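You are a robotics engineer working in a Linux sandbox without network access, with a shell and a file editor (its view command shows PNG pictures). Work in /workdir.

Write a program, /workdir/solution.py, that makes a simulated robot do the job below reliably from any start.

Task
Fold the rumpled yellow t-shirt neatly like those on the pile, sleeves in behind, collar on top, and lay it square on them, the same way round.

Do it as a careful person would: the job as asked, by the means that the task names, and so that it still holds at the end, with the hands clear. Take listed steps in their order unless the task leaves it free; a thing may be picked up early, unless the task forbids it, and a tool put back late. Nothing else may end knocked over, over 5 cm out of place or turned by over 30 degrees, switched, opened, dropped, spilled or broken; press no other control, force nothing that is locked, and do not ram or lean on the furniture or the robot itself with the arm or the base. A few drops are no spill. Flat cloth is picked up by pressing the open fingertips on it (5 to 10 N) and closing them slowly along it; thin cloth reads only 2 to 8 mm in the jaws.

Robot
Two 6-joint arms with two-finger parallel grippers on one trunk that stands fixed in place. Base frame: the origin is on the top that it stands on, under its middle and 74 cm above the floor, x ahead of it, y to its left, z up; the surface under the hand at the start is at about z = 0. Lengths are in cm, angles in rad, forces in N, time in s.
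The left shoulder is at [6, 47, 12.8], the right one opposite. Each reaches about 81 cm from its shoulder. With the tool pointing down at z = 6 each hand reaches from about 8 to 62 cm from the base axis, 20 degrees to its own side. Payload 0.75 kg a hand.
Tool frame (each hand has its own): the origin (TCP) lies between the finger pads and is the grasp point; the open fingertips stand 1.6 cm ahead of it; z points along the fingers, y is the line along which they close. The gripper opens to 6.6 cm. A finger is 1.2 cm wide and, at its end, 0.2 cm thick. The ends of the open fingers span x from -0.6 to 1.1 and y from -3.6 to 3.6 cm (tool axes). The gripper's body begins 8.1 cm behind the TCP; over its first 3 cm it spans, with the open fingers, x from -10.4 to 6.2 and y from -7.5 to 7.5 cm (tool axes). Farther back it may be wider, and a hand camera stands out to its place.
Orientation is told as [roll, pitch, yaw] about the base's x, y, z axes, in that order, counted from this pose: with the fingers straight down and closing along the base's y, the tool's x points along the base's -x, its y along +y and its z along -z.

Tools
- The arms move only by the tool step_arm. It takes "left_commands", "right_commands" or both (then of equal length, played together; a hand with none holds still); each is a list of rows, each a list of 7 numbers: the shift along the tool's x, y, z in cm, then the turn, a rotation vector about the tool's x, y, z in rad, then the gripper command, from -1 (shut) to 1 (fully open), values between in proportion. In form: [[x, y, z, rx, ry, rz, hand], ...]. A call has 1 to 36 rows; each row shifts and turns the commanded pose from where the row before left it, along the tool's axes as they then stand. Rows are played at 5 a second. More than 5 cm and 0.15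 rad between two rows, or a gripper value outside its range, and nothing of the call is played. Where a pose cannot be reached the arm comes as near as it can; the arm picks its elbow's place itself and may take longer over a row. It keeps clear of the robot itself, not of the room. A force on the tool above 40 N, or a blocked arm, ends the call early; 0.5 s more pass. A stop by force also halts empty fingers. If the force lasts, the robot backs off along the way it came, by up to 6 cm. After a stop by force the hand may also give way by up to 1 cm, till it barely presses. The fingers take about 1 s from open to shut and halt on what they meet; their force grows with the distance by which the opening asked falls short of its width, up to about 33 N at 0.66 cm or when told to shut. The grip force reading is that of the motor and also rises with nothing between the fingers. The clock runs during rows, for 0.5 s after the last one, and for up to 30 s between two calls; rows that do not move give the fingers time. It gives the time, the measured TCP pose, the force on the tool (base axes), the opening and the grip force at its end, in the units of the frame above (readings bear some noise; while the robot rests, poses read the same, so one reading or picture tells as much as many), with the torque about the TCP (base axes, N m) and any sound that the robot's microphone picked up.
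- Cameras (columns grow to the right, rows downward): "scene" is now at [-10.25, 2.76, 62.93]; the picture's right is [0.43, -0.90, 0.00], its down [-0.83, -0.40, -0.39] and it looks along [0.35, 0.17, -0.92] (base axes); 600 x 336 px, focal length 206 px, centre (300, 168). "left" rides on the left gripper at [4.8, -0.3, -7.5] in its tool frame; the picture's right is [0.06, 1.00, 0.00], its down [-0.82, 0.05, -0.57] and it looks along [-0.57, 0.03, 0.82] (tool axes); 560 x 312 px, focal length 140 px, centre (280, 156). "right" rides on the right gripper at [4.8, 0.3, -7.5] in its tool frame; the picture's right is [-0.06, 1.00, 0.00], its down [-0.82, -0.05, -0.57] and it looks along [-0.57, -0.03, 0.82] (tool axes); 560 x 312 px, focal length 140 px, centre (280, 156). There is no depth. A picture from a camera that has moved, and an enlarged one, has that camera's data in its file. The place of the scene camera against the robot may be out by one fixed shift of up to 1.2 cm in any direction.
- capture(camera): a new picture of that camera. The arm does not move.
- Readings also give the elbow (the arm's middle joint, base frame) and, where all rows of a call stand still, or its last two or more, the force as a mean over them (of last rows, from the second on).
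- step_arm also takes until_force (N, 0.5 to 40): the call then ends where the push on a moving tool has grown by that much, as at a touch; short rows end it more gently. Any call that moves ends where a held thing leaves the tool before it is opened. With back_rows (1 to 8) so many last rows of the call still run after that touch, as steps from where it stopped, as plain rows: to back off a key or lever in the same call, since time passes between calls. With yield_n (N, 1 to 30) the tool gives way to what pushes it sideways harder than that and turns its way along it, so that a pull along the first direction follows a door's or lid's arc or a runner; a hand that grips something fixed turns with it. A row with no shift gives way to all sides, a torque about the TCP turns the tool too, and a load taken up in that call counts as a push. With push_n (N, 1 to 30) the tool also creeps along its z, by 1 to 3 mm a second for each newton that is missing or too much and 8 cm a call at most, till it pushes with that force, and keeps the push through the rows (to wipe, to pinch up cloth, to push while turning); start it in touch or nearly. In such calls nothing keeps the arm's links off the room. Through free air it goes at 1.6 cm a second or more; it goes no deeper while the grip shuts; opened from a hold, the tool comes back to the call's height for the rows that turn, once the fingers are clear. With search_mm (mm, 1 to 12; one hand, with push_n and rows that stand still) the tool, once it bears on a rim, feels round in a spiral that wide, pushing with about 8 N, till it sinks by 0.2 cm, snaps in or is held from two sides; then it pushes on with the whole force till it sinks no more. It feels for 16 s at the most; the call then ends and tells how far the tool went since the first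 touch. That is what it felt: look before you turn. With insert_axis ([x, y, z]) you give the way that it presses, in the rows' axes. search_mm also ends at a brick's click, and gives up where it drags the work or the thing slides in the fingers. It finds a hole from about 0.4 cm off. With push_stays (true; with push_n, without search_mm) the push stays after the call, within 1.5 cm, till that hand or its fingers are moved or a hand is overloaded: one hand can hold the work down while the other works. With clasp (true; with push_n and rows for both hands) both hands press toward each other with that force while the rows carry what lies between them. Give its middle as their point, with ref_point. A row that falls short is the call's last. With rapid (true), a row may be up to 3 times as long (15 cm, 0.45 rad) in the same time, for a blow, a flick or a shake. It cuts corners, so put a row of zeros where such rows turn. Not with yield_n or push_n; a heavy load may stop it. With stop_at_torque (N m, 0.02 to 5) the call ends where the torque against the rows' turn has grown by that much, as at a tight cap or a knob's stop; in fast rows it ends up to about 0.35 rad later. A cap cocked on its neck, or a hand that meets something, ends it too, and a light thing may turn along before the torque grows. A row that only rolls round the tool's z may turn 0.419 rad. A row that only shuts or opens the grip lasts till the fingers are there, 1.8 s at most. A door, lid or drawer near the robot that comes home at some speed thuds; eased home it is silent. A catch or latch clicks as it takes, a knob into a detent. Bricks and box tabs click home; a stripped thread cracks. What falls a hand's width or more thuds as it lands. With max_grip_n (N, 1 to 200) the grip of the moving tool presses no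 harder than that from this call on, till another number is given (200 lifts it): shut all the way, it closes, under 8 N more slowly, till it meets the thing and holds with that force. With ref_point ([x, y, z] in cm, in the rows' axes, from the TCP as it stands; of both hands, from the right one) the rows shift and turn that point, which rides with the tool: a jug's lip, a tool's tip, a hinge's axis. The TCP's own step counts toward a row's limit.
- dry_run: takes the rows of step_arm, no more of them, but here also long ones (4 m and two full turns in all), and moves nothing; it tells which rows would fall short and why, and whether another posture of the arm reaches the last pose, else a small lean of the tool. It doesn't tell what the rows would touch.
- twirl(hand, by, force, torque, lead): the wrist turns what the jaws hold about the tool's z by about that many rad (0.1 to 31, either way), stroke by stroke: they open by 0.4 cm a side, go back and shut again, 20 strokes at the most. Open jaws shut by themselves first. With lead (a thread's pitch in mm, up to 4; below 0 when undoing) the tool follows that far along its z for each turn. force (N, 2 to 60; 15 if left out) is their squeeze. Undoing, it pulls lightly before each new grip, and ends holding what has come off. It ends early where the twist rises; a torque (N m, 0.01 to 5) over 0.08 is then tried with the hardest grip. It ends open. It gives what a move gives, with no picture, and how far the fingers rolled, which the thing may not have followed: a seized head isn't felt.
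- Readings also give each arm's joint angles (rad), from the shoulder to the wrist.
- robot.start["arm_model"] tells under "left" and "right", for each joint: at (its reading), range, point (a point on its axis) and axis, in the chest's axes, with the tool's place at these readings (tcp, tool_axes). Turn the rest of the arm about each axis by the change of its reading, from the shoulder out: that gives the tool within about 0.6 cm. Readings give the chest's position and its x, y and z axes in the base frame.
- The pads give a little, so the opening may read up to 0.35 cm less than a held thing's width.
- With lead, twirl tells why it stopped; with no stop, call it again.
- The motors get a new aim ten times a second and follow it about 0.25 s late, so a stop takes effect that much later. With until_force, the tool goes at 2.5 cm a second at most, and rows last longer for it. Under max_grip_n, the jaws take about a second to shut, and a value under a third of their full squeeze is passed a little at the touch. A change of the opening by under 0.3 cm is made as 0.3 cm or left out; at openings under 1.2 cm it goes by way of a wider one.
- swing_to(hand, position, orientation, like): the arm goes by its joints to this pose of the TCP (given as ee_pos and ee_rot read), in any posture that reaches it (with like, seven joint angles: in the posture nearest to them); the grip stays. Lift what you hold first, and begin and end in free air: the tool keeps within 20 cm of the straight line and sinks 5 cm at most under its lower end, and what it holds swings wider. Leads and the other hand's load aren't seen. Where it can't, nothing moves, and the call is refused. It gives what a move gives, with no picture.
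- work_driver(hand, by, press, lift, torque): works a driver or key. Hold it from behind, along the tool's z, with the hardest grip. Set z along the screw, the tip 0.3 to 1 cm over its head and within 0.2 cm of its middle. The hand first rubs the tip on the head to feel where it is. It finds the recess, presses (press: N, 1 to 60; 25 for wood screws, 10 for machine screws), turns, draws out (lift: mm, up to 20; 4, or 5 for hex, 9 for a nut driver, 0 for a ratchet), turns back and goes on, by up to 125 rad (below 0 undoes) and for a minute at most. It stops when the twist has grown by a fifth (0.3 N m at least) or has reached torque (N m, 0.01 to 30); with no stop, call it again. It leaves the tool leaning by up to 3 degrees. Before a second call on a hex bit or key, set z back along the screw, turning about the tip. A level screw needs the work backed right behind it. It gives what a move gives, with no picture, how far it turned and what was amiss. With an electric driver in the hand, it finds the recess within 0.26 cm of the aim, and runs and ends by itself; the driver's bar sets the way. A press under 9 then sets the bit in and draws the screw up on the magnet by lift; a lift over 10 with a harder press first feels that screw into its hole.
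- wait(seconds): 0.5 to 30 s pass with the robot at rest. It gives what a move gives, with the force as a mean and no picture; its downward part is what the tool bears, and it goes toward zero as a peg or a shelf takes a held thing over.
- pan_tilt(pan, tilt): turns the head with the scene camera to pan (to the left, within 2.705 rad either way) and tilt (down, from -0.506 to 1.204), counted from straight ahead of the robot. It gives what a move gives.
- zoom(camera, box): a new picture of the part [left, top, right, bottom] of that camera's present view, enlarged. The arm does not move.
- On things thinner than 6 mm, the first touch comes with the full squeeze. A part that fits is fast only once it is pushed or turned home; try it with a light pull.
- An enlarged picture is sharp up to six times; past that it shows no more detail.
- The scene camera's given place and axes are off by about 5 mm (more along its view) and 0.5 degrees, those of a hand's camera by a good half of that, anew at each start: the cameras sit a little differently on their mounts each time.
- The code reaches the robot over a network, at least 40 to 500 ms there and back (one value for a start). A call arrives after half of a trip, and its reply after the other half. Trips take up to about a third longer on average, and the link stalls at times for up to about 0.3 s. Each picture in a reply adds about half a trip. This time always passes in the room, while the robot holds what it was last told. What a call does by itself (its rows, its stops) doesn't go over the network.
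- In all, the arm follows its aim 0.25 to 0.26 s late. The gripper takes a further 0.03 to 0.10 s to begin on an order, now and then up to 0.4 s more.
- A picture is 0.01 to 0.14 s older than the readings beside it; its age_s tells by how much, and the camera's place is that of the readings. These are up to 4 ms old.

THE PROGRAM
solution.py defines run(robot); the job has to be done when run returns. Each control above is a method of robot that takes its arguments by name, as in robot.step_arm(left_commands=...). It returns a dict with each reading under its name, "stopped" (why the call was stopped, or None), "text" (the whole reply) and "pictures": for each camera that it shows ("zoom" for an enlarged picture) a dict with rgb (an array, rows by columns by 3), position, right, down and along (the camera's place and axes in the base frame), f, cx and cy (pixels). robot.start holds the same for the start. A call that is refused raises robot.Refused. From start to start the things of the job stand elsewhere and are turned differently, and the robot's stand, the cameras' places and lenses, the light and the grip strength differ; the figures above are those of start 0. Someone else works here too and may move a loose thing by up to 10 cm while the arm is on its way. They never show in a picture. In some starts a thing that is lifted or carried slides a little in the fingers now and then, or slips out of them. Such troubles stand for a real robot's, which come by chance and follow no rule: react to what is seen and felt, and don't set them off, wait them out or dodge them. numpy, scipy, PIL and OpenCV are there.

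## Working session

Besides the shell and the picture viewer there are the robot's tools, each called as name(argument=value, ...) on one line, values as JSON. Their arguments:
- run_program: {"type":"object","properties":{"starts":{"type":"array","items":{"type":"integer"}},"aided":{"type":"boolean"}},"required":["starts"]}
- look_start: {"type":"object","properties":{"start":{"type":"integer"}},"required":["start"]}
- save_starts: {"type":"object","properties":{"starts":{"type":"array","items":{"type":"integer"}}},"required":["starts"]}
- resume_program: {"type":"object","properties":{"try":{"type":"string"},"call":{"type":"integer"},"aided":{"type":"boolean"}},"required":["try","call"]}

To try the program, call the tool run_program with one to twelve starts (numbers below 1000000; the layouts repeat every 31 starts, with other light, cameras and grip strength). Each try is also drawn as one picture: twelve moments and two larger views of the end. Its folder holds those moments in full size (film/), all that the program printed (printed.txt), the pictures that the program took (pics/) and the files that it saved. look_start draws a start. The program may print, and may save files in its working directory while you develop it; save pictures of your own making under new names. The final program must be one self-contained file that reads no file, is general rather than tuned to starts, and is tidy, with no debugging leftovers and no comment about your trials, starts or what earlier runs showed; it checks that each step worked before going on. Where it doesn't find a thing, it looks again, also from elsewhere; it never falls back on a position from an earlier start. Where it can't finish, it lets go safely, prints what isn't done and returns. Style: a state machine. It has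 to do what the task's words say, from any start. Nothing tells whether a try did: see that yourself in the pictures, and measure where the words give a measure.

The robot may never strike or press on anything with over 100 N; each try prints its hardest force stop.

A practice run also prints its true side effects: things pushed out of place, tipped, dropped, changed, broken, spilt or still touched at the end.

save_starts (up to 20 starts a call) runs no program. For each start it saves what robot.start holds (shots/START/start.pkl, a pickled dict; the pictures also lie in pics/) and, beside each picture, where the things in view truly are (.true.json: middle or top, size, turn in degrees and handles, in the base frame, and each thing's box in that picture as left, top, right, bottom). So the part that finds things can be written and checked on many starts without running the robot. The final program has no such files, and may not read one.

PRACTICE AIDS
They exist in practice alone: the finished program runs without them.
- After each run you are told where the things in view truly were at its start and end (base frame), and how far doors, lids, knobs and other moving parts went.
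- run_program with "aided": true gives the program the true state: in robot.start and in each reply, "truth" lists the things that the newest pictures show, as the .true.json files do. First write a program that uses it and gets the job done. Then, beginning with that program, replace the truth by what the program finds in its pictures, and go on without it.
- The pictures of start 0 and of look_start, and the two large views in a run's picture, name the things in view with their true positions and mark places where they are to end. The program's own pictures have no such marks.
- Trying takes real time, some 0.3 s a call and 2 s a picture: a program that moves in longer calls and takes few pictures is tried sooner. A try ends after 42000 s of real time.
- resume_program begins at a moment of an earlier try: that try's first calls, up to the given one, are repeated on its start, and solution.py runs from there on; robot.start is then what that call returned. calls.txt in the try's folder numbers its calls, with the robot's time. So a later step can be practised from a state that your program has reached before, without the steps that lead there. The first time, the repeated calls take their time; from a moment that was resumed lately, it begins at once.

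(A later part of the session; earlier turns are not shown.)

```bash
cd /workdir; cat src/f_plan.py src/g_hands.py
```

```text
# ---------------------------------------------------------------- planning

TWIST_STEP = math.radians(10)
TWISTS = TWIST_STEP * np.arange(-14, 15)
TILTS = np.radians(np.arange(-30, 51, 5))
LEANS = turn([(0, 0, 0)] + [angle * at_height(direction(azimuth), 0.0) for angle in np.radians(np.arange(12, 100, 12))
                            for azimuth in np.radians(np.arange(0, 360, 20))])


def pose_costs(side, point, axes, pile, partner=None):
    """How awkward poses are: out of reach, or near the post, the pile, the table or the other hand."""
    span, stoop, bend, forearm = arm_posture(side, point + 1.0 * UP, axes)
    roll = np.arctan2((forearm * axes[..., 1]).sum(-1), -(forearm * axes[..., 0]).sum(-1))
    cost = 8 * excess(span - WRIST_REACH + 0.3) + 0.1 * excess(span - 55) + 1000 * excess(stoop - STOOP + 0.02)
    cost += 100 * excess(bend - WRIST_BEND + 0.08)
    sideways = unit(np.cross(UP, forearm))
    droop = (np.cross(sideways, forearm) * axes[..., 2]).sum(-1)
    cost += 30 * excess(0.3 - droop) + 30 * excess(np.abs(roll) - 2.5)
    hull = point + np.swapaxes(axes @ GRIPPER_HULL.T, -1, -2)
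    arm = (point - HAND * axes[..., 2])[..., None, :] - forearm[..., None, :] * np.array([[0], [9], [18]])
    cost += 0.2 * excess(16 - np.linalg.norm(arm[..., 0, :2] - SHOULDER[side][:2], axis=-1))
    gap = np.minimum(post_distance(hull).min(-1), post_distance(arm).min(-1) - 3.5)
    cost += 0.5 * excess(5 - gap) + 15 * excess(2.8 - gap)
    cost += 5 * excess(1 - hull[..., 2].min(-1))
    if pile.distance(point) < 25 and point[2] < 25:
        cost += 5 * excess(2 - np.maximum(pile.distance(hull), hull[..., 2] - Pile.HEIGHT).min(-1))
    if partner is not None:
        middle = (point[:2] + partner[:2]) / 2
        cost += 3 * excess(((hull[..., :2] - middle) @ unit(partner[:2] - middle)).max(-1) + 2.5)
    return cost + (1.0 if point[2] < 10 else 0.3) * (1 + axes[..., 2, 2]) + (point[2] < 10) * 2 * axes[..., 2, 1] ** 2


class Pinch:
    """Where the fingers are to pinch, and the heading of the line along which they close."""

    def __init__(self, point, closing, height=0.3, strictness=4.0):
        self.point, self.closing, self.strictness = at_height(point, height), closing, strictness


class Plan:
    """Poses for one hand or two along legs of points, so that the cloth in the fingers is twisted little.

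    A hand starts with a Pinch or from the pose in which it holds cloth already. A leg gives each
    hand an array of points.
    """

    def __init__(self, pile, starts, legs, twist_cost=1.0):
        sides = list(starts)
        first = {side: start.point if isinstance(start, Pinch) else start[0] for side, start in starts.items()}
        lines = {side: np.vstack([first[side]] + [leg[side] for leg in legs]) for side in sides}
        ends = np.cumsum([0] + [len(leg[sides[0]]) for leg in legs])
        between = lines[sides[0]] - lines[sides[-1]]
        turns = np.unwrap(np.arctan2(between[:, 1], between[:, 0]))
        self.cost, poses = 0.0, {}
        for side in sides:
            partners = lines[OTHER[side]] if len(sides) == 2 else [None] * len(turns)
            cost, axes = self._axes_along(pile, side, starts[side], lines[side], partners, turns, twist_cost)
            self.cost += cost
            poses[side] = list(zip(lines[side], axes))
        self.starts = {side: poses[side][0] for side in sides}
        self.legs = [{side: poses[side][a + 1:b + 1] for side in sides} for a, b in zip(ends, ends[1:])]

    @staticmethod
    def _axes_along(pile, side, start, points, partners, turns, twist_cost):
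        """Chooses first the yaw at each point and then the lean, each time for the whole way at once."""
        pinching = isinstance(start, Pinch)
        natural = (start.closing - QUARTER if pinching else yaw_of(start[1])) + turns - turns[0]
        bearings = np.unwrap([bearing(side, point) for point in points])
        yaws = list((bearings + wrapped(natural - bearings, TWIST_STEP))[:, None] + TWISTS)
        options = [LEANS @ tool_axes(yaw[:, None], 0.0) for yaw in yaws]
        if pinching:
            options[0] = tool_axes(yaws[0][:, None], TILTS)
            first = start.strictness * wrapped(yaws[0] - natural[0], math.pi) ** 2 + 0.15 * TWISTS ** 2
        else:
            yaws[0] = bearings[:1] + wrapped(natural[0] - bearings[0])
            options[0], first = start[1][None, None], 0.0
        costs = [pose_costs(side, *stop) for stop in zip(points, options, itertools.repeat(pile), partners)]
        twists = [after - before[:, None] for before, after in zip(yaws, yaws[1:])]
        total, chosen = cheapest_chain(
            [first + costs[0].min(1)] + [0.35 * (cost.min(1) + 0.05 * TWISTS ** 2) for cost in costs[1:]],
            [3 * twist_cost * (twist - shared) ** 2 + 50 * excess(np.abs(twist) - 1)
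             for twist, shared in zip(twists, np.diff(turns))])
        options = [option[index] for option, index in zip(options, chosen)]
        _, leans = cheapest_chain([cost[index] * (1 if k else 4) for k, (cost, index) in enumerate(zip(costs, chosen))],
                                  [6 * (1 - before[..., 2] @ after[..., 2].T) for before, after in zip(options, options[1:])])
        return total, [option[index] for option, index in zip(options, leans)]


def cheapest_chain(costs, step_costs):
    """One choice from each list of costs, so that they and the steps between them cost least: (cost, choices)."""
    total, came_from = costs[0], []
    for cost, step in zip(costs[1:], step_costs):
        ways = total[:, None] + step
        came_from.append(ways.argmin(0))
        total = ways.min(0) + cost
    chosen = [total.argmin()]
    for links in reversed(came_from):
        chosen.insert(0, links[chosen[0]])
    return float(total.min()), chosen


def slope_down(length, drag, end_height=1.2):
    """The profile, as (way still to go, height), on which hanging cloth of this length is laid down."""
    share = np.linspace(0, 1, 9)
    return np.stack([(length + drag) * (1 - share), end_height + (length + 2.5 - end_height) * (1 - share ** 1.35)], -1)


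def lay_points(spot, way, profile):
    """The points of a hand that follows a profile along a way and ends above spot."""
    return at_height(np.asarray(spot)[:2] - profile[:, :1] * way, profile[:, 1])


def post_gap(side, points, height):
    """How far ahead of the post an arm passes on its way to points at this height; negative if it passes behind."""
    shoulder = SHOULDER[side][:2]
    offset = points[..., :2] - shoulder
    post = POST_FOOT[:2] + np.multiply.outer((height + 8) / POST_TOP[2], (POST_TOP - POST_FOOT)[:2]) - shoulder
    share = np.clip((offset * post).sum(-1) / ((offset * offset).sum(-1) + 1e-6), 0, 1)
    nearest = share[..., None] * offset - post
    return np.linalg.norm(nearest, axis=-1) * np.where((share < 1) & (nearest[..., 0] < 0), -1, 1)


def detour(side, points):
    """The shifts that take points out of the zone above the shoulder and keep the arm off the post."""
    offset = points[..., :2] - SHOULDER[side][:2]
    shift = unit(offset) * np.maximum(20 - np.linalg.norm(offset, axis=-1, keepdims=True), 0)
    shift[..., 0] += 1.2 * np.maximum(15 - post_gap(side, points, points[..., 2]), 0)
    return at_height(shift, 0.0)


def with_detour(ways, weights):
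    """The ways of two hands, shifted alike as far as either of them needs it."""
    left, right = (detour(side, ways[side]) for side in SIDES)
    shift = np.where(np.abs(left) > np.abs(right), left, right) * np.reshape(weights, (-1, 1))
    return {side: way + shift for side, way in ways.items()}


def lift_points(starts, ends, count=6):
    """Ways on which two hands rise early, turn about each other and keep the cloth between them spread."""
    share = np.linspace(0, 1, count + 1)[1:]
    first, last = (pair["left"] - pair["right"] for pair in (starts, ends))
    angles = heading(first) + share ** 1.5 * wrapped(heading(last) - heading(first))
    spans = np.interp(share, (0, 1), (np.linalg.norm(first[:2]), np.linalg.norm(last[:2])))
    start, end = sum(starts.values()) / 2, sum(ends.values()) / 2
    middles = start + (end - start) * np.stack([share ** 1.5, share ** 1.5, 1 - (1 - share) ** 2], -1)
    ways = {side: middles + at_height(SIGN[side] * spans[:, None] / 2 * direction(angles), 0.0) for side in SIDES}
    return with_detour(ways, np.minimum(3 * (1 - share), 1))


def hang_and_lay(starts, ends, way, profile):
    """Two legs: from the pinches up into a hang, and from there down along a profile to the ends."""
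    lay = {side: lay_points(ends[side], way, profile) for side in SIDES}
    raised = {side: at_height(starts[side], max(starts[side][2], 3) + 1) for side in SIDES}
    lift = lift_points(raised, {side: lay[side][0] for side in SIDES})
    return [{side: np.vstack([raised[side], lift[side]]) for side in SIDES}, {side: lay[side][1:] for side in SIDES}]


# ---------------------------------------------------------------- handling cloth

class Hands:
    """Pinches cloth, carries it and lets go of it."""

    TRAVEL_HEIGHT, HOVER_HEIGHT = 13.0, 2.6
    PINCH_FORCE, SPREAD_FORCE, DRIFT = 8.0, 4.0, 0.4
    LEAST_WIDTH = {1: 0.05, 2: 0.19, 4: 0.45, 8: 1.0}
    REST = {side: outward(side, (33, 47 * SIGN[side], 24), 0.0) for side in SIDES}

    def __init__(self, arms):
        self.arms = arms

    def _route(self, side, point, axes):
        """A way to a pose above the things on the table, turning the wrist the way that is free."""
        start, start_axes = self.arms.aim[side]
        start = at_height(start, max(start[2], self.TRAVEL_HEIGHT))
        end = at_height(point, max(point[2] + 2, self.TRAVEL_HEIGHT) if point[2] < self.TRAVEL_HEIGHT else point[2])
        middle = (start + end) / 2
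        middle[0] = max(middle[0], min(20.0, 34.0 - abs(middle[1])))
        middle += detour(side, middle)
        twists = [wrapped(yaw_of(each) - bearing(side, place)) for place, each in ((start, start_axes), (end, axes))]
        lean = (lean_of(start_axes) + lean_of(axes)) / 2
        halfway = turn(lean) @ tool_axes(bearing(side, middle) + sum(twists) / 2, 0.0)
        return [(start, start_axes), (middle, halfway), (end, axes), (point, axes)]

    def go(self, poses, openings=None):
        self.arms.move({side: self._route(side, *pose) for side, pose in poses.items()}, openings=openings)

    def park(self):
        """Takes the hands out of the camera's view, keeping most of their twist."""
        poses = {}
        for side in SIDES:
            (point, axes), rest = self.arms.aim[side], self.REST[side][0]
            if np.linalg.norm(point - rest) > 1:
                twist = np.clip(wrapped(yaw_of(axes) - bearing(side, point)), -1.6, 1.6)
                poses[side] = rest, tool_axes(bearing(side, rest) + twist, 0.0)
        if poses:
            self.go(poses)

    def pinch(self, poses, opening, layers=1):
        """Pinches the cloth at these poses; a hand that gets too few layers tries again, wider and harder."""
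        arms = self.arms
        self.go({side: (point + self.HOVER_HEIGHT * UP, axes) for side, (point, axes) in poses.items()},
                dict.fromkeys(poses, opening))
        for attempt in range(3):
            if attempt:
                self.spread_and_let_go(poses, opening)
                opening = min(opening + 0.8, FULL_OPENING)
                arms.move({side: [(arms.aim[side][0] + 1.5 * UP, None)] for side in poses})
                arms.move({side: [(point + self.HOVER_HEIGHT * UP, axes)] for side, (point, axes) in poses.items()},
                          2.0, dict.fromkeys(poses, opening))
            self._touch({side: point for side, (point, _) in poses.items()})
            self._press(poses, self.PINCH_FORCE + 2 * attempt + 0.4 * layers)
            arms.work_fingers(dict.fromkeys(poses, 0.0), 3 + round(opening / 2))
            arms.flush()
            poses = {side: pose for side, pose in poses.items()
                     if not arms.holds_cloth(side) or arms.width(side) < self.LEAST_WIDTH[layers]}
            if not poses:
                return
        raise Setback("the fingers did not catch the cloth")

    def _touch(self, points):
        """Lowers the hovering fingertips onto the cloth, allowing for their lag and their drift from the shoulder."""
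        arms = self.arms
        points = {side: point - at_height(self.DRIFT * direction(bearing(side, point)), 0.0) for side, point in points.items()}
        if max(np.linalg.norm(arms.lag(side)[:2]) for side in points) > 1.0:
            arms.move({side: [(at_height(point - arms.lag(side), arms.aim[side][0][2] - 0.7), None)]
                       for side, point in points.items()})
        arms.move({side: [(point - arms.lag(side) + rise * UP, None) for rise in (0.9, -0.1 - 5 * give(side, point))]
                   for side, point in points.items()}, 1.5)

    def _press(self, sides, force):
        """Feels its way down till the fingertips bear on something, and queues the rest of the push."""
        arms = self.arms
        for attempt in range(4):
            arms.queue({side: [(arms.aim[side][0] - UP * np.clip(
                (force - arms.push(side)) * give(side, arms.aim[side][0]), -0.3, 1.0), None)] for side in sides})
            if attempt == 3 or all(arms.push(side) > 0.35 * force for side in sides):
                return arms.pause(sides, 1)
            arms.flush()

    def carry(self, leg, speed, rest=0):
        """Takes the held cloth along a leg of a plan, lets it come to rest and makes sure that it is still held."""
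        self.arms.queue(leg, speed)
        self.arms.pause(leg, rest)
        self.arms.flush()
        if not all(self.arms.holds_cloth(side) for side in leg):
            raise Setback("the cloth slipped out of the fingers")

    def lay(self, leg, speed, exact=1):
        """Carries along a leg, making up for the joints' lag on its last few points."""
        self.carry({side: poses[:-exact] for side, poses in leg.items()}, speed)
        lags = {side: np.clip(self.arms.lag(side), -2, 2) for side in leg}
        self.carry({side: [(point - lags[side], axes) for point, axes in poses[-exact:]] for side, poses in leg.items()},
                   min(speed, 2.0))

    def let_go(self, sides, opening=3.5, sweep=(0.0, 0.0)):
        """Opens and lifts the fingers, which first sweep the pinched ridge flat if asked."""
        self.arms.work_fingers(dict.fromkeys(sides, opening), 2)
        self.arms.pause(sides, 2)
        self._lift_off(sides, sweep)

    def _lift_off(self, sides, sweep=(0.0, 0.0)):
        arms = self.arms
        swept = {side: arms.aim[side][0] + at_height(sweep, 0.0) for side in sides}
        arms.queue({side: [(point, None), (point + 3 * UP - 2 * arms.aim[side][1][:, 2], None)]
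                    for side, point in swept.items()}, 2.0)
        arms.flush()

    def withdraw(self, side):
        """Opens a hand wherever it has got to and takes it to its rest by the joints."""
        arms = self.arms
        arms.work_fingers({side: 3.5}, 2)
        arms.pause([side], 2)
        with contextlib.suppress(Setback):
            arms.move({side: [(at_height(arms.aim[side][0], max(arms.aim[side][0][2], self.TRAVEL_HEIGHT)), None)]})
        arms.resync()
        arms.swing(side, *self.REST[side])

    def set_down(self, height):
        """Queues the lowering of both hands till their fingertips bear lightly on something at this height."""
        arms = self.arms
        arms.queue({side: [(arms.aim[side][0] - (arms.place(side)[2] - height + self.SPREAD_FORCE * give(
            side, arms.aim[side][0])) * UP, None)] for side in SIDES}, 1.0)

    def spread_and_let_go(self, sides, opening, shift=(0.0, 0.0)):
        """Opens fingers whose tips bear on the cloth, which draws the pinched ridge out again, and lifts them."""
        self.arms.work_fingers(dict.fromkeys(sides, opening), 3 + round(opening / 2), dict.fromkeys(sides, at_height(shift, 0.0)))
        self.arms.pause(sides, 1)
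        self._lift_off(sides)
```

```bash
cd /workdir; cat src/i_job.py | head -400
```

```text
# ---------------------------------------------------------------- the job

class State(enum.Enum):
    CALIBRATE = "calibrate"
    ASSESS = "assess"
    SHAKE_OUT = "shake_out"
    LAY_BY_SHOULDERS = "lay_by_shoulders"
    LAY_BY_HEM = "lay_by_hem"
    FOLD_FIRST_SIDE = "fold_first_side"
    FOLD_SECOND_SIDE = "fold_second_side"
    FOLD_IN_HALF = "fold_in_half"
    LAY_ON_PILE = "lay_on_pile"
    CHECK_PILE = "check_pile"
    RECOVER = "recover"
    DONE = "done"
    GIVE_UP = "give_up"


class Job:
    """The state machine: each state is a method that returns the next one."""

    TIME_LIMIT, MOST_SETBACKS, WORST_PLAN = 600.0, 12, 80.0
    HEAD_POSES = ((Eyes.PAN, Eyes.TILT), (0.6, 1.15), (-0.6, 1.15), (0.0, 0.85))
    THICKNESS = {State.FOLD_SECOND_SIDE: 0.8, State.FOLD_IN_HALF: 1.3, State.LAY_ON_PILE: 1.3}
    FOLDING = (State.FOLD_SECOND_SIDE, State.FOLD_IN_HALF, State.LAY_ON_PILE)
    FOLD_OPENING, FOLD_MARGIN, STRETCH, SLACK = 3.2, (-0.6, 0.5), 1.4, 0.6
    RELEASE, SWEEP = 1.5, 3.0
    HALF_OPENING, HALF_INSET, HEM_SHORT = 4.0, 2.0, 0.3
    PACKET_OPENING, PACKET_INSET, PACKET_GRIP = 4.5, 2.2, 0.5

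    def __init__(self, robot):
        self.robot = robot
        self.arms = Arms(robot)
        self.hands = Hands(self.arms)
        self.eyes = Eyes(robot)
        self.survey = self.sight = None
        self.collar = self.hem = self.trunk = self.laid_in = None
        self.folded, self.sides_to_fold = (), ()
        self.last_move = None
        self.shakes = self.lays = self.refolds = self.setbacks = 0

    def run(self):
        state = State.CALIBRATE
        while state not in (State.DONE, State.GIVE_UP):
            try:
                state = getattr(self, state.value)()
            except (Setback, self.robot.Refused) as setback:
                print(f"{state.value}: {setback}")
                state = self._after(setback, state)
        getattr(self, state.value)()

    def _after(self, setback, state):
        """A shirt that lies out of the hands' reach is laid elsewhere; after other setbacks they are freed first."""
        self.setbacks += 1
        if self.setbacks > self.MOST_SETBACKS:
            return State.GIVE_UP
        if not isinstance(setback, OutOfReach) or state is State.SHAKE_OUT or any(map(self.arms.holds_cloth, SIDES)):
            return State.RECOVER
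        self.sides_to_fold = (1, -1)
        return State.FOLD_FIRST_SIDE if state in self.FOLDING[:2] else State.SHAKE_OUT

    # ---- looking

    def calibrate(self):
        """Finds how the scene camera sits by looking at the shut fingertips."""
        eyes, sightings = self.eyes, []
        eyes.turn_head()
        self.hands.go(Hands.REST, dict.fromkeys(SIDES, 0.0))
        backdrop = eyes.capture()
        for x, y, tilt in ((18, 28, 0.6), (45, 25, 0.1)):
            self.hands.go({side: outward(side, (x, y * SIGN[side], 11), tilt) for side in SIDES})
            for side in SIDES:
                tip, axes = self.arms.pose(side)
                picture = eyes.enlarge(tip, 7)
                pixel = fingertip_pixel(View(picture), backdrop, tip, axes)
                if pixel is not None:
                    sightings.append((picture, tip, pixel))
        if len(sightings) > 1:
            eyes.correction = camera_correction(sightings)[0]
        eyes.calibrated = True
        return State.ASSESS

    def look(self, height):
        """Finds the pile, the table and the shirt, turning the head elsewhere for what does not show."""
        eyes = self.eyes
        self.hands.park()
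        self.sight = None
        for index, head in enumerate(self.HEAD_POSES):
            if index:
                eyes.turn_head(*head)
            eyes.capture()
            eyes.find_pile()
            if eyes.pile is not None:
                if self.survey is None or eyes.pile.shift_from(self.survey.pile) > 2:
                    eyes.table = Table(eyes.overview)
                    self.survey = Survey(eyes)
                self.sight = eyes.find_shirt(height)
            if self.sight is not None:
                break
        if index:
            eyes.turn_head()
            eyes.capture()
        if eyes.pile is None:
            raise Setback("the pile is nowhere to be seen")

    def assess(self):
        """Looks at how the shirt lies and chooses the next move."""
        self.look(self.THICKNESS.get(self.last_move, CLOTH_HEIGHT))
        if self.sight is None:
            raise Setback("the shirt is nowhere to be seen")
        state = None
        if self.folded:
            state = self._judge_packet() if self.last_move in self.FOLDING[1:] else None
            state = state or self._judge_folds()
        if state is None:
            self.folded = ()
            state = self._judge_spread()
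        return State.GIVE_UP if self.arms.reading["time"] > self.TIME_LIMIT and state not in self.FOLDING else state

    def _judge_spread(self):
        sight, silhouette = self.sight, self.sight.silhouette
        self.collar = sight.collar_above_print(10)
        if self.collar is not None:
            self.trunk = trunk = sight.trunk(self.collar)
            self.sides_to_fold = [way for way, side in trunk.sides.items() if side.seen]
            faults = [(LENGTH - trunk.length) / 2.4, (2 * HALF_WIDTH - trunk.width(-31)) / 4.2,
                      abs(trunk.frame.local(sight.print_middle)[0]) / 2.0, sight.wrinkles(trunk) / 32]
            faults += [edge.roughness / 0.8 for edge in (trunk.hem, *trunk.sides.values())]
            if trunk.hem.seen and self.sides_to_fold and max(faults) < 1 + 0.4 * max(self.lays - 2, 0):
                return State.FOLD_FIRST_SIDE
        elif silhouette.area > 550:
            self.collar = self._find_collar()
        hems = likely_hems(silhouette)
        if self.last_move in (State.LAY_BY_SHOULDERS, State.LAY_BY_HEM):
            expected = self.laid_in.world((0, -LENGTH))
            hems = [(doubt - 5 * (np.linalg.norm(frame.origin - expected) < 9), frame, width) for doubt, frame, width in hems]
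        self.hem = min(hems, key=lambda hem: hem[0], default=None)
        hem_shows = self.hem is not None and self.hem[0] < 3.5
        if self.lays >= 5 or not (hem_shows or self.collar is not None):
            return State.SHAKE_OUT
        by_hem = self.collar is None or (self.last_move is State.LAY_BY_SHOULDERS and self.lays >= 2 and hem_shows)
        return State.LAY_BY_HEM if by_hem else State.LAY_BY_SHOULDERS

    def _find_collar(self):
        """The collar of a shirt whose print does not show; a poorer likeness will do where the last move should have put it."""
        expected = []
        if self.last_move is State.SHAKE_OUT:
            expected = [self.laid_in.world(DIAGONAL.local((0, 0)) * (way, 1)) for way in (1, -1)]
        for error, collar in self.sight.collars():
            if error < (0.38 if any(np.linalg.norm(collar.origin - spot) < 8 for spot in expected) else 0.26):
                return collar
        return None

    def _judge_folds(self):
        """The next move for a shirt that has been folded, or None if it has to be spread out again."""
        neck = self.sight.neck(self.laid_in.angle)
        if neck is None:
            return None
        self.trunk = trunk = self.sight.trunk(neck, self.folded)
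        open_sides = [way for way in (1, -1) if way not in self.folded]
        if trunk.length < 40 or trunk.hem.roughness > 1.2 or self.sight.wrinkles(trunk) > 45 + 15 * self.refolds or any(
                trunk.sides[way].roughness > 0.9 or abs(trunk.sides[way].slope) > 0.16 for way in open_sides):
            return None
        faults = {way: max(abs(trunk.reach(way, -5) - CREASE) / 2.1, abs(trunk.sides[way].slope) / 0.085,
                           trunk.sides[way].bulge / 1.3) for way in self.folded}
        worst = max(faults.values())
        if not open_sides:
            worst = max(worst, abs(trunk.width(-10) - 2 * CREASE) / 2.1, (trunk.width(-40) - trunk.width(-5)) / 2.4,
                        abs(trunk.reach(1, -5) - trunk.reach(-1, -5)) / 3.8)
        if worst < 1 + 0.2 * self.refolds:
            return State.FOLD_SECOND_SIDE if open_sides else State.FOLD_IN_HALF
        self.refolds += 1
        self.sides_to_fold = open_sides or [min(faults, key=faults.get)]
        return State.FOLD_FIRST_SIDE

    def _judge_packet(self):
        """The last move if the shirt lies folded in half and fit for the pile, else None."""
        if self.sight.print_middle is None:
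            return None
        self.trunk = trunk = self.sight.trunk(Frame(self.sight.print_middle, self.laid_in.angle).moved((0, PRINT_DEPTH)), self.folded)
        faults = [abs(trunk.top + trunk.length - 2 * Pile.HALF_SIZE[1]) / 2.6, abs(trunk.hem.slope) / 0.15]
        faults += [abs(trunk.width(v) - 2 * CREASE) / 2.6 for v in (-4, -18)]
        faults += [side.bulge / 1.4 for side in trunk.sides.values()]
        return State.LAY_ON_PILE if max(faults) < 1 + 0.2 * self.refolds else None

    # ---- spreading the shirt out

    def _cheapest(self, options):
        """The plan, and what goes with it, of the least awkward option: a cost, the arguments of a plan and more."""
        total, best = math.inf, None
        for cost, arguments, *more in sorted(options, key=cost_of):
            if cost < total:
                plan = Plan(self.eyes.pile, *arguments)
                if cost + plan.cost < total and plan.cost < self.WORST_PLAN:
                    total, best = cost + plan.cost, (plan, *more)
        if best is None:
            raise OutOfReach("the hands cannot work there")
        return best

    def shake_out(self):
        """Hangs the shirt from a corner, takes its lowest corner too and lays it out between the two."""
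        self.last_move, self.lays = State.SHAKE_OUT, 0
        self.shakes += 1
        first, trail = self._draw_trail()
        self.eyes.capture()
        sight = self.eyes.find_shirt()
        if sight is None:
            raise Setback("the trailing shirt does not show")
        cloth = sight.silhouette.grid.points()[sight.silhouette.mask]
        tip = cloth[trail.local(cloth)[:, 1].argmin()]
        inwards = unit(cloth[np.linalg.norm(cloth - tip, axis=1) < 4].mean(0) - tip)
        pinch = Pinch(tip + 2.0 * inwards, heading(inwards) + QUARTER, strictness=1)
        span = min(np.linalg.norm(self.arms.place(first) - pinch.point) + 4, 51)
        second, options = OTHER[first], []
        for way in (1, -1):
            spots = across((way * span / 2, 0), first)
            cost, frame = self.survey.diagonal(first, way)
            legs = hang_and_lay({first: self.arms.aim[first][0], second: pinch.point},
                                {side: frame.world(spot) for side, spot in spots.items()}, frame.v, DIAGONAL_SLOPE)
            options.append((cost, ({first: self.arms.aim[first], second: pinch}, legs, 0.3), frame))
        plan, self.laid_in = self._cheapest(options)
        self.hands.pinch({second: plan.starts[second]}, 3.2)
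        self.hands.carry(plan.legs[0], 4.0, rest=3)
        self.hands.carry(plan.legs[1], 3.5)
        self.hands.let_go(SIDES)
        return State.ASSESS

    def _draw_trail(self):
        """Lifts the shirt by a corner that stands out and draws it over the table; tells the hand and where."""
        silhouette = self.sight.silhouette
        radii = np.linalg.norm(silhouette.outline - silhouette.centre, axis=1)
        tips = sorted(tips_of(silhouette), key=lambda tip: -np.roll(radii, 20 - tip[0])[:41].mean())
        if not tips:
            raise Setback("no corner of the shirt shows")
        index, inwards, _ = tips[max(self.shakes - 2, 0) % min(3, len(tips))]
        pinch = Pinch(silhouette.outline[index] + 2.3 * inwards, heading(inwards) + QUARTER, 0.4, 0.7)
        options = []
        for side in SIDES:
            cost, frame = self.survey.trail(side)
            lay = lay_points(frame.origin, frame.v, TRAIL_SLOPE)
            lift = np.array([at_height(pinch.point, 14), at_height((3 * pinch.point + lay[0]) / 4, 38), lay[0]])
            plan = {side: pinch}, [{side: lift}, {side: lay[1:]}], 0.1
            options.append((cost + 4 * (SIGN[side] * self.eyes.pile.frame.origin[1] > 0), plan, side, frame))
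        plan, side, frame = self._cheapest(options)
        self.hands.pinch(plan.starts, 4.0)
        self.hands.carry(plan.legs[0], 4.5, rest=3)
        self.hands.carry(plan.legs[1], 4.0)
        return side, frame

    def lay_by_shoulders(self):
        """Hangs the shirt from its shoulders and lays it down face up."""
        face_up = self.sight.area_of(self.sight.print, self.collar, (0, -14), (8, 9)) > 2
        pinches = []
        for way in (1, -1):
            seam, inwards = np.array([way * 12.5, -2.8]), unit([-way * 0.45, -1])
            edge = self.collar.local(self.sight.silhouette.nearest_edge(self.collar.world(seam)))
            edge = edge if np.linalg.norm(edge - seam) < 2 else seam
            pinches.append(Pinch(self.collar.world(edge + 1.8 * inwards),
                                 self.collar.angle - QUARTER + heading(inwards), strictness=2))
        return self._lay_sheet(State.LAY_BY_SHOULDERS, pinches, face_up)

    def lay_by_hem(self):
        """Hangs the shirt from the corners of its hem and lays it down face up."""
        _, frame, width = self.hem
        face_up = self.sight.area_of(self.sight.print, frame, (0, LENGTH - PRINT_DEPTH), (9, 9)) > 10
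        pinches = [Pinch(frame.world((way * (width / 2 - 2.3), 1.7)), frame.angle, strictness=3) for way in (1, -1)]
        return self._lay_sheet(State.LAY_BY_HEM, pinches, face_up)

    def _lay_sheet(self, move, pinches, face_up):
        """Lifts the shirt by two pinches, the first on its right as it lies, and draws it out over the table."""
        spot, way = (SHOULDER_SPOT, 1) if move is State.LAY_BY_SHOULDERS else (CORNER_SPOT, -1)
        options = []
        for hand in SIDES:
            starts = dict(zip((hand, OTHER[hand]), pinches if face_up else pinches[::-1]))
            points = {side: pinch.point for side, pinch in starts.items()}
            cost, frame = self.survey.sheet(spot, hand)
            cost += pair_cost({side: point[:2] for side, point in points.items()})
            ends = {side: frame.world(end) for side, end in across(spot, hand).items()}
            options.append((cost, (starts, hang_and_lay(points, ends, way * frame.v, SHEET_SLOPE), 0.7), frame))
        plan, frame = self._cheapest(options)
        self.hands.pinch(plan.starts, 3.2)
        self.last_move, self.laid_in, self.lays = move, frame, self.lays + 1
        self.hands.carry(plan.legs[0], 4.0, rest=3)
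        self.hands.carry(plan.legs[1], 3.5)
        if face_up:
            self.hands.set_down(0.3)
            self.hands.spread_and_let_go(SIDES, 3.5)
        else:
            self.hands.let_go(SIDES, 3.2)
        return State.ASSESS

    # ---- folding

    def _crease_ends(self, way, top, hem):
        """Where to pinch a crease that lies so far out at the shoulder and at the hem, in the trunk's frame."""
        shoulder = np.clip(self.trunk.top_at(way * top) - 2.0, TOP_PINCH - 1.5, TOP_PINCH + 0.8)
        return np.array([way * top, shoulder]), np.array([way * hem, self.trunk.hem.at(way * hem) + 2.0])

    def fold_first_side(self):
        """Hangs the shirt from the crease of one side and lays it down over that side and its sleeve."""
        trunk, options = self.trunk, []
        for (way, top_hand), (cost, frame) in self.survey.strips.items():
            if way not in self.sides_to_fold:
                continue
            if way in self.folded:
                top, hem = self._crease_ends(way, trunk.reach(way, -5) - 1.2, trunk.reach(way, -40) - 1.2)
            else:
                top, hem = self._crease_ends(way, CREASE + self.FOLD_MARGIN[0], CREASE + self.FOLD_MARGIN[0])
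            points = {top_hand: trunk.frame.world(top), OTHER[top_hand]: trunk.frame.world(hem)}
            spots = fold_spots(way, top_hand)
            spots[top_hand][1] += self.STRETCH / 2
            spots[OTHER[top_hand]][1] = spots[top_hand][1] - max(np.linalg.norm(top - hem), 36.5) - self.STRETCH
            pinches = {side: Pinch(point, trunk.frame.angle + QUARTER, strictness=8) for side, point in points.items()}
            legs = hang_and_lay({side: pinch.point for side, pinch in pinches.items()},
                                {side: frame.world(spot) for side, spot in spots.items()}, way * frame.u, FIRST_FOLD_SLOPE)
            options.append((cost + pair_cost(points), (pinches, legs, 3.0), way, frame))
        plan, way, frame = self._cheapest(options)
        self.hands.pinch(plan.starts, self.FOLD_OPENING, layers=2)
        self.last_move, self.folded, self.laid_in = State.FOLD_FIRST_SIDE, (way,), frame
        self.hands.carry(plan.legs[0], 3.5, rest=3)
        self.hands.lay(plan.legs[1], 2.8)
        self.hands.let_go(SIDES, self.RELEASE, self.SWEEP * way * frame.u)
        return State.ASSESS

    def fold_second_side(self):
        """Lifts the other crease just so far that its side swings under, and sets it down again."""
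        trunk, first = self.trunk, self.folded[0]
        way, frame = -first, self.trunk.frame
        top = (3 * CREASE - trunk.reach(first, -5)) / 2
        hem = top - 0.3 + np.clip(trunk.reach(first, -5) - trunk.reach(first, -40), -2, 2)
        ends = self._crease_ends(way, top + self.FOLD_MARGIN[1], hem + self.FOLD_MARGIN[1])
        shifts = [np.array([-way * self.SLACK, end * 0.4 * self.STRETCH]) for end in (1, -1)]
        options = []
        for spots, shift in zip(both_ways(*ends), both_ways(*shifts)):
            points = {side: frame.world(spot) for side, spot in spots.items()}
            pinches = {side: Pinch(point, frame.angle + QUARTER, strictness=8) for side, point in points.items()}
            legs = [{side: lay_points(frame.world(spots[side] + shift[side]), way * frame.u, profile) for side in SIDES}
                    for profile in (SECOND_FOLD_RISE, SECOND_FOLD_SLOPE)]
            options.append((pair_cost(points), (pinches, legs, 3.0)))
        plan, = self._cheapest(options)
        self.hands.pinch(plan.starts, self.FOLD_OPENING, layers=2)
        self.last_move, self.folded, self.laid_in = State.FOLD_SECOND_SIDE, (first, way), frame
        self.hands.carry(plan.legs[0], 2.8, rest=2)
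        self.hands.lay(plan.legs[1], 2.5)
        self.hands.let_go(SIDES, self.RELEASE, self.SWEEP * way * frame.u)
        return State.ASSESS

    def _edge_spots(self, level, inset):
        """Spots just inside the folded shirt's two creases, shared out between the hands as the pile needs it."""
        return {side: np.array([way * (self.trunk.reach(way, level) - inset), level]) for side, way in self.survey.edge_of.items()}

    def fold_in_half(self):
        """Lifts the strip's middle and draws it over the hem, so that the hem's half rolls under the collar's."""
        trunk, frame = self.trunk, self.trunk.frame
        spots = self._edge_spots((trunk.top - trunk.length - self.HEM_SHORT) / 2, self.HALF_INSET)
        ends = {side: frame.world(spot + (0.3 * np.sign(spot[0]), -HALF_FOLD_TRAVEL)) for side, spot in spots.items()}
        legs = [{side: lay_points(ends[side], -frame.v, profile) for side in SIDES} for profile in (HALF_FOLD_RISE, HALF_FOLD_SLOPE)]
        pinches = {side: Pinch(frame.world(spot), frame.angle, 0.5, 12) for side, spot in spots.items()}
        plan, = self._cheapest([(0, (pinches, legs, 4.0))])
        self.hands.pinch(plan.starts, self.HALF_OPENING, layers=4)
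        self.last_move, self.laid_in = State.FOLD_IN_HALF, frame
        self.hands.carry(plan.legs[0], 2.5)
        self.hands.lay(plan.legs[1], 2.8, exact=2)
        self.hands.let_go(SIDES, self.RELEASE + 0.7, -self.SWEEP * frame.v)
        return State.ASSESS

    def _packet_level(self):
        """Where the middle of the fingers has to come down to catch the shoulders and the hem under them."""
        return -0.4 - self.PACKET_GRIP - self.PACKET_OPENING / 2

    def lay_on_pile(self):
        """Lifts the folded shirt by its shoulders and the hem under them and lays it on the pile."""
        trunk, frame, opening = self.trunk, self.trunk.frame, self.PACKET_OPENING
        level = self._packet_level()
        spots = self._edge_spots(level, self.PACKET_INSET)
        middle = np.array([trunk.reach(1, -10) - trunk.reach(-1, -10), trunk.top - trunk.length]) / 2
        held = {side: spot - middle + (0.2 * np.sign(spot[0]), -opening / 2) for side, spot in spots.items()}
        pinches = {side: Pinch(frame.world(spot), frame.angle, 0.8, 12) for side, spot in spots.items()}

        def legs_from(points):
            pile = self.eyes.pile.frame
            return hang_and_lay(points, {side: pile.world(spot) for side, spot in held.items()}, pile.v, PILE_SLOPE)

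        plan, = self._cheapest([(0, (pinches, legs_from({side: pinch.point for side, pinch in pinches.items()}), 4.0))])
        self.hands.pinch(plan.starts, opening, layers=8)
        self.last_move, self.laid_in = State.LAY_ON_PILE, frame
        self.hands.carry({side: poses[:4] for side, poses in plan.legs[0].items()}, 2.5)
        planned_for = self.eyes.pile
        self.eyes.capture()
        self.eyes.find_pile(0.35)
        if self.eyes.pile.shift_from(planned_for) > 2.0:
            plan = Plan(self.eyes.pile, dict(self.arms.aim), legs_from({side: self.arms.aim[side][0] for side in SIDES}), 4.0)
            self.hands.carry(plan.legs[0], 2.8, rest=3)
        else:
            self.eyes.pile = planned_for
            self.hands.carry({side: poses[4:] for side, poses in plan.legs[0].items()}, 2.8, rest=3)
        self.hands.lay(plan.legs[1], 2.2, exact=2)
        self._leave_on_pile()
```

```bash
cd /workdir; cat src/h_survey.py src/d_pattern.py
```

```text
# ---------------------------------------------------------------- where to work

def reach_cost(side, points, height=0.0):
    """How awkward it is for a hand to work above these points of the table."""
    distance = np.linalg.norm(points - SHOULDER[side][:2], axis=-1)
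    stretch = np.hypot(distance, max(height - 13, 0)) - 0.5 * min(height, 14)
    return (0.01 * excess(stretch - 56) + 0.5 * excess(stretch - 69) + 0.2 * excess(22 - distance)
            + 0.5 * excess(12 - post_gap(side, points, height)))


def pair_cost(points, height=0.0):
    """How awkward it is for both hands to work above their points at once."""
    cost = 30 * excess(-0.1 - unit(points["left"] - points["right"])[..., 1])
    for side in SIDES:
        arm, other = (points[each] - SHOULDER[side][:2] for each in (side, OTHER[side]))
        share = np.clip((other * arm).sum(-1) / ((arm * arm).sum(-1) + 1e-6), 0, 1)
        cost += reach_cost(side, points[side], height)
        cost += 0.1 * excess(13 - np.linalg.norm(other - share[..., None] * arm, axis=-1))
    return cost


def snug_cost(points):
    """How awkward it is for hands that work close together to lean away from each other."""
    return sum(20 * excess(0.2 - (unit(points[side] - points[OTHER[side]])
                                  * unit(SHOULDER[side][:2] - points[side])).sum(-1)) for side in SIDES)


def cost_of(option):
    return option[0]


def both_ways(first, second):
    """The two ways to share two things out between the hands."""
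    return [{"left": first, "right": second}, {"left": second, "right": first}]


class Floor:
    """How ill each point of the table suits cloth that only lies there, and cloth that has to be seen and pinched."""

    def __init__(self, eyes):
        points, edge = TABLE_GRID.points(), eyes.table.top.field
        things = np.minimum(eyes.table.things.field, eyes.pile.distance(points))
        hidden = eyes.behind_pile(eyes.PILE_MARGIN).field
        self.blocked = excess(1.5 - things) + 0.03 * excess(5 - things)
        self.loose = 0.15 * np.minimum(self.blocked, 16) + 0.08 * np.clip(edge + 2, 0, 12) + 0.1 * np.clip(2 - hidden, 0, 4)
        self.firm = excess(2.5 - np.minimum(things, hidden)) + excess(edge + 2.5) + 0.05 * excess(edge + 6)
        self.middles = points[(self.firm < 0.5) & (np.abs(points[..., 1]) < 44) & (points[..., 0] > 0) & (points % 2 == 0).all(-1)]
        room = np.minimum(things, -edge) - 0.3 * np.linalg.norm(points - (25, 0), axis=-1)
        self.middle = points.reshape(-1, 2)[room.argmax()]


def sampled(field, points):
    cells = np.clip(np.round(TABLE_GRID.cells(points)).astype(int), 0, np.array(TABLE_GRID.shape) - 1)
    return field[cells[..., 0], cells[..., 1]]


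class Places:
    """The frames in which the shirt lies fairly free on the table, with the cost of each.

    The shirt is given by the points of its body and by those of its sleeves, which may ride up on things.
    """

    def __init__(self, floor, body, sleeves):
        self.floor, footprint = floor, np.vstack([body, sleeves])
        origins, angles, costs = [], [], []
        for angle in np.radians(np.arange(-180, 180, 7.5)):
            turned = Frame((0, 0), angle).world(footprint)
            origins.append(floor.middles - turned.mean(0))
            angles.append(np.full(len(floor.middles), angle))
            points = origins[-1][:, None] + turned
            costs.append(sampled(floor.loose, points).sum(1) + sampled(floor.blocked, points[:, :len(body)]).max(1)
                         + 0.01 * np.linalg.norm(floor.middles - (20, 0), axis=1))
        costs = np.concatenate(costs)
        kept = costs < costs.min() + 30
        self.origins, self.angles, self.costs = np.vstack(origins)[kept], np.concatenate(angles)[kept], costs[kept]
        self.v = direction(self.angles)
        self.u = self.v[:, ::-1] * (1, -1)

    def world(self, local):
        return self.origins + local[0] * self.u + local[1] * self.v

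    def pair(self, spots, shift=(0, 0), height=0.0):
        """The cost in each frame of having the hands above these spots."""
        return pair_cost({side: self.world(np.add(spot, shift)) for side, spot in spots.items()}, height)

    def firm(self, *spots):
        """The cost in each frame of needing these spots on the table and in plain view."""
        return sum(sampled(self.floor.firm, self.world(spot)) for spot in spots)

    def lay(self, spots, way, profile):
        """The cost in each frame of laying cloth down along a way, with the hands ending on these spots."""
        return self.pair(spots) + self.pair(spots, -profile[0, 0] * np.array(way), profile[0, 1])

    def best(self, costs):
        total = self.costs + costs
        return float(total.min()), Frame(self.origins[total.argmin()], self.angles[total.argmin()])


def lattice(us, vs):
    return np.array([(u, v) for u in us for v in vs], float)


# The shirt's parts and pinches in its own frame, and the ways of the hands as (way still to go, height).
BODY = lattice(np.linspace(-HALF_WIDTH, HALF_WIDTH, 9), np.linspace(-LENGTH, -2, 11))
SLEEVES = np.array([(way * u, v) for way in (1, -1) for u, v in ((19, -7), (24, -10), (18, -12), (21.5, -14), (19, -18))])
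DIAGONAL = Frame((-4.75, -26.75), -2.25)
TOP_PINCH, HEM_PINCH = -3.3, 2.0 - LENGTH
SHOULDER_SPOT, CORNER_SPOT = (12.3, -4.0), (13.4, HEM_PINCH)
SHEET_SLOPE = slope_down(40, 6)
DIAGONAL_SLOPE = slope_down(30, 6, 1.5)
TRAIL_SLOPE = slope_down(51, 4, 6)
FIRST_FOLD_SLOPE = np.array([(41, 35.5), (35, 32), (29, 25.5), (23, 18.5), (16, 13), (10, 8.2), (5, 4.5), (0, 1.0)])
SECOND_FOLD_RISE = np.array([(1.8, 5), (5.5, 10), (10.5, 14.5), (15, 16.5), (19, 16.5)])
SECOND_FOLD_SLOPE = np.array([(14, 11.8), (9.5, 8.2), (4.7, 4.4), (0, 1.0)])
HALF_FOLD_RISE = np.array([(26, 4), (28.5, 9), (32, 15)])
HALF_FOLD_SLOPE = np.array([(24, 15.5), (17, 15.3), (12, 13.5), (7.5, 10), (3.2, 5.5), (0, 1.5)])
HALF_FOLD_TRAVEL = 25.0
PILE_SLOPE = np.array([(19.5, 20.5), (19, 15.5), (13, 13), (7.5, 10), (3.2, 6.5), (0.7, 3.8), (0, 1.8)]) + (0, Pile.HEIGHT)


def fold_spots(way, top_hand):
    """The ends of a side's crease, shared out between the hands."""
    return {top_hand: np.array([way * CREASE, TOP_PINCH]), OTHER[top_hand]: np.array([way * CREASE, HEM_PINCH])}


def across(spot, right_hand):
    """A spot on the shirt's right and its mirror image, shared out between the hands."""
    return {right_hand: np.array(spot), OTHER[right_hand]: np.array(spot) * (-1, 1)}


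class Survey:
    """The best places on this table for each step, as (cost, frame), with an eye to the steps that follow."""

    def __init__(self, eyes):
        self.pile, self.floor = eyes.pile, Floor(eyes)
        self.edge_of = {side: -int(SIGN[side]) if self.pile.frame.v[0] > 0 else int(SIGN[side]) for side in SIDES}
        self.strips = {key: place for way in (1, -1) for key, place in self._strips(way).items()}

    def _strips(self, way):
        """Where to lay the shirt as its first side is folded, by that side and the hand at the collar."""
        body = BODY.copy()
        body[:, 0] = way * np.minimum(way * body[:, 0], CREASE)
        places = Places(self.floor, np.unique(body, axis=0), SLEEVES[way * SLEEVES[:, 0] < 0])
        later = np.minimum(*(places.pair(spots) + places.pair(spots, (way * 19, 0), 15)
                             for spots in (fold_spots(-way, side) for side in SIDES)))
        later += places.firm(*lattice((-CREASE, CREASE), (TOP_PINCH, -22, HEM_PINCH)), (0, 0), (0, -LENGTH))
        middle = {side: (7 * self.edge_of[side], -21) for side in SIDES}
        later += places.pair(middle) + places.pair(middle, (0, 7), 15) + places.pair(middle, (0, -HALF_FOLD_TRAVEL))
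        later += 0.5 * places.firm(*lattice((-CREASE, 0, CREASE), [-22 - HALF_FOLD_TRAVEL]))
        later += sum(0.15 * excess(11 - self.pile.distance(places.world((u, -21 - HALF_FOLD_TRAVEL)))) for u in (-9, 9))
        later += snug_cost({side: places.world(np.add(spot, (0, -5))) for side, spot in middle.items()})
        later += 0.3 * wrapped(places.angles - self.pile.frame.angle) ** 2
        return {(way, side): places.best(later + places.lay(fold_spots(way, side), (way, 0), FIRST_FOLD_SLOPE))
                for side in SIDES}

    def _flat(self):
        """The places for the whole shirt, and the cost in each of going on to fold it."""
        places = Places(self.floor, BODY, SLEEVES)
        later = np.min([cost + places.pair(fold_spots(way, side))
                        + places.firm(*fold_spots(way, side).values(), (way * 14, -LENGTH), (way * 14, -30))
                        for (way, side), (cost, _) in self.strips.items()], 0)
        return places, later + places.firm((-8, 0), (8, 0))

    @functools.cache
    def sheet(self, spot, right_hand):
        """Where to lay the whole shirt, held by its shoulders or by the corners of its hem."""
        places, later = self._flat
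        way = (0, 1 if spot == SHOULDER_SPOT else -1)
        return places.best(later + places.lay(across(spot, right_hand), way, SHEET_SLOPE))

    @functools.cache
    def diagonal(self, first, way):
        """Where to lay the shirt out between a cuff, in the first hand and on this side, and the far corner of its hem."""
        def placed(points):
            local = DIAGONAL.local(points)
            return np.stack([way * local[..., 0], -np.abs(local[..., 1])], -1)

        places = Places(self.floor, placed(BODY[DIAGONAL.local(BODY)[:, 1] < 1]), placed(SLEEVES))
        later = np.minimum(*(places.pair({side: placed(spot) for side, spot in across(SHOULDER_SPOT, hand).items()})
                             + self.sheet(SHOULDER_SPOT, hand)[0] for hand in SIDES))
        later += places.firm(*placed(lattice((-12, 0, 12), [-2])))
        if way < 0:
            later += 10 + min(self.sheet(CORNER_SPOT, hand)[0] for hand in SIDES) - min(self.strips.values(), key=cost_of)[0]
        return places.best(later + places.lay(across((way * 24, 0), first), (0, 1), DIAGONAL_SLOPE))

    @functools.cache
    def trail(self, side):
        """Where one hand draws the hanging shirt out, so that the other hand reaches its far end."""
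        places = Places(self.floor, lattice((-6, 0, 6), np.arange(-48, -5, 4)), lattice([0], (-4, 0)))
        costs = sum(places.pair({side: (0, 0), OTHER[side]: (0, v)}) + places.firm((0, v)) for v in (-48, -38))
        costs += reach_cost(side, places.world((0, -TRAIL_SLOPE[0, 0])), TRAIL_SLOPE[0, 1])
        costs += min(self.diagonal(side, way)[0] for way in (1, -1))
        return places.best(costs + 4 * (1 - np.cos(places.angles - SIGN[side] * math.pi / 4)))


# ---------------------------------------------------------------- the shirt's pattern

# The flat shirt (cm): u from its middle line, v from the middle of its neck.
LENGTH, HALF_WIDTH, PRINT_DEPTH, CREASE = 43.2, 15.3, 14.4, 9.45
HALF_OUTLINE = np.array([(0, -0.2), (5.6, 0.8), (7, -0.2), (13.2, -2.9), (24.5, -10.2), (18.8, -18.7),
                         (HALF_WIDTH, -17.2), (HALF_WIDTH, -LENGTH)])
OUTLINE = np.vstack([HALF_OUTLINE, HALF_OUTLINE[:0:-1] * (-1, 1)])
HALF_TOP = np.array([(0, -0.3), (1, -0.23), (2, -0.11), (3, 0.1), (4, 0.39), (4.5, 0.64), (5, 0.98), (5.5, 0.93),
                     (6, 0.54), (6.5, 0.06), (7, -0.19), (8, -0.66), (9, -1.12), (10, -1.53), (14, -3.5)])


def tips_of(silhouette, depth=3.0):
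    """The corners of a silhouette, as (index on its outline, inward direction, sharpness)."""
    outline = silhouette.outline
    step = round(depth / 0.25)
    before, after = np.roll(outline, step, 0) - outline, np.roll(outline, -step, 0) - outline
    inwards = unit(unit(before) + unit(after))
    sharpness = np.where(silhouette.distance(outline + 0.5 * (before + after)) < 0,
                         math.pi - np.arccos(np.clip((unit(before) * unit(after)).sum(1), -1, 1)), 0)
    return [(k, inwards[k], float(sharpness[k])) for k in range(len(outline))
            if sharpness[k] > 0.5 and sharpness[k] >= np.roll(sharpness, step - k)[:2 * step + 1].max()]


def likely_hems(silhouette):
    """Straight edges between two corners that may be the hem: (doubt, frame, width), the best first."""
    outline, found = silhouette.outline, []
    corners = [index for index, _, sharpness in tips_of(silhouette) if sharpness > 0.6]
    for first, second in itertools.permutations(corners, 2):
        ring = np.roll(outline, -first, 0)
        last = (second - first) % len(outline)
        width = np.linalg.norm(ring[last] - ring[0])
        if not 23 < width < 36 or 0.25 * last > 1.3 * width:
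            continue
        frame = Frame((ring[0] + ring[last]) / 2, heading(ring[last] - ring[0]) + QUARTER)
        if frame.local(silhouette.centre)[1] < 0:
            frame = Frame(frame.origin, frame.angle + math.pi)
        ring = frame.local(ring)
        doubt = ((width - 30.8) / 2.5) ** 2 + (np.abs(ring[:last, 1]).mean() / 0.9) ** 2
        doubt += excess((34 - ring[:, 1].max()) / 4) + excess((ring[:, 1].max() - 47) / 2)
        for corner, way in ((0, -1), (last, 1)):
            flank = (ring[(corner + way * np.arange(12, 76)) % len(ring)] - ring[corner]) * (-np.sign(ring[corner, 0]), 1)
            slant = np.median(np.arctan2(flank[:, 0], flank[:, 1]))
            doubt += (slant / (0.21 if slant < 0 else 0.49)) ** 2 + np.abs(flank @ direction(-slant)).mean() ** 2
        found.append((float(doubt), frame, float(width)))
    return sorted(found, key=lambda entry: entry[0])


def likely_collars(silhouette, reach=10.0):
    """The stretches of the outline that look most like the collar: (error, frame at the neck), the best first."""
    half = HALF_TOP[HALF_TOP[:, 0] <= reach]
    top = np.vstack([half[:0:-1] * (-1, 1), half])
    before, after = np.roll(silhouette.outline, 21, 0), np.roll(silhouette.outline, -21, 0)
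    ups = unit(after - before)[:, ::-1] * (-1, 1)
    ups *= np.sign(np.median(silhouette.distance(silhouette.outline + ups)))
    necks = (before + after) / 2 - 0.95 * ups
    laid = necks[:, None] + top[:, :1] * (ups[:, ::-1] * (1, -1))[:, None] + top[:, 1:] * ups[:, None]
    errors = (silhouette.distance(laid) ** 2).mean(1)
    shoulders = np.maximum(top[:, :1] * (1, -1) - 6, 0) / 4

    def residuals(values):
        bent = top * (1 + values[3] / 10, 1) + np.outer(shoulders @ values[4:], (0, 1))
        return np.concatenate([silhouette.distance(Frame(values[:2], values[2] / 8).world(bent)), 0.75 * values[3:]])

    dips = [k for k in np.argsort(errors) if errors[k] <= np.roll(errors, 10 - k)[:21].min()]
    fits = [least_squares(residuals, [*necks[k], 8 * heading(ups[k]), 0, 0, 0], max_nfev=15) for k in dips[:5]]
    return [(math.sqrt(2 * fit.cost / len(top)), Frame(fit.x[:2], fit.x[2] / 8))
            for fit in sorted(fits, key=lambda fit: fit.cost)]


def farthest(points, axis, way, marks):
    """The indices of the points of an outline that lie farthest one way along an axis, at marks of the other axis."""
    aside = np.abs(points[:, 1 - axis] - np.reshape(marks, (-1, 1)))
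    return (way * points[:, axis] - 200 * np.maximum(aside - 0.4, 0)).argmax(1)


class Edge:
    """The straight line nearest to one side of an outline between two marks, as far as that side is in plain view."""

    def __init__(self, points, plain, axis, way, low, high, usual):
        marks = np.linspace(low, high, 29)
        found = farthest(points, axis, way, marks)
        marks, values = marks[plain[found]], points[found[plain[found]], axis]
        self.seen = len(marks) > 3
        if not self.seen:
            marks, values = np.zeros(1), np.array([usual])
        first, second = np.nonzero(marks[:, None] - marks > 4)
        self.slope = float(np.median((values[second] - values[first]) / (marks[second] - marks[first]))) if len(first) > 5 else 0.0
        self.offset = float(np.median(values - self.slope * marks))
        self.roughness = float(np.sqrt(np.mean((values - self.at(marks)) ** 2)))
        self.bulge = float(np.max(way * (values - self.at(marks))))

    def at(self, mark):
        return self.offset + self.slope * mark


class Trunk:
    """The hem and the sides of a shirt that lies face up; the sides named in folded are turned under.

    Its frame has its origin at the neck and runs along the shirt's middle line, as the open sides
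    tell it, or else along the creases.
    """

    def __init__(self, outline, plain, neck, folded=()):
        frame, span = neck, {way: way * (7.0 if way in folded else 13.5) for way in (-1, 1)}
        for _ in range(4):
            self.frame, self.outline = frame, frame.local(outline)
            self.hem = Edge(self.outline, plain, 1, -1, span[-1], span[1], -LENGTH)
            self.length = -self.hem.offset
            self.sides = {way: Edge(self.outline, plain, 0, way, 3 - self.length, -4 if way in folded else 19 - self.length,
                                    way * (CREASE if way in folded else HALF_WIDTH)) for way in (-1, 1)}
            level = 8 - self.length
            slopes = [(side.at(level) - way * HALF_WIDTH) / level
                      for way, side in self.sides.items() if side.seen and way not in folded]
            frame = frame.moved(twist=-math.atan(np.mean(slopes or [self.sides[way].slope for way in folded] or 0)))
        self.top = float(self.outline[:, 1].max())

    def top_at(self, u):
        return self.outline[farthest(self.outline, 1, 1, u)[0], 1]

    def reach(self, way, v):
        """How far out one side lies at this level."""
        return way * self.sides[way].at(v)

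    def width(self, v):
        return self.reach(1, v) + self.reach(-1, v)
```

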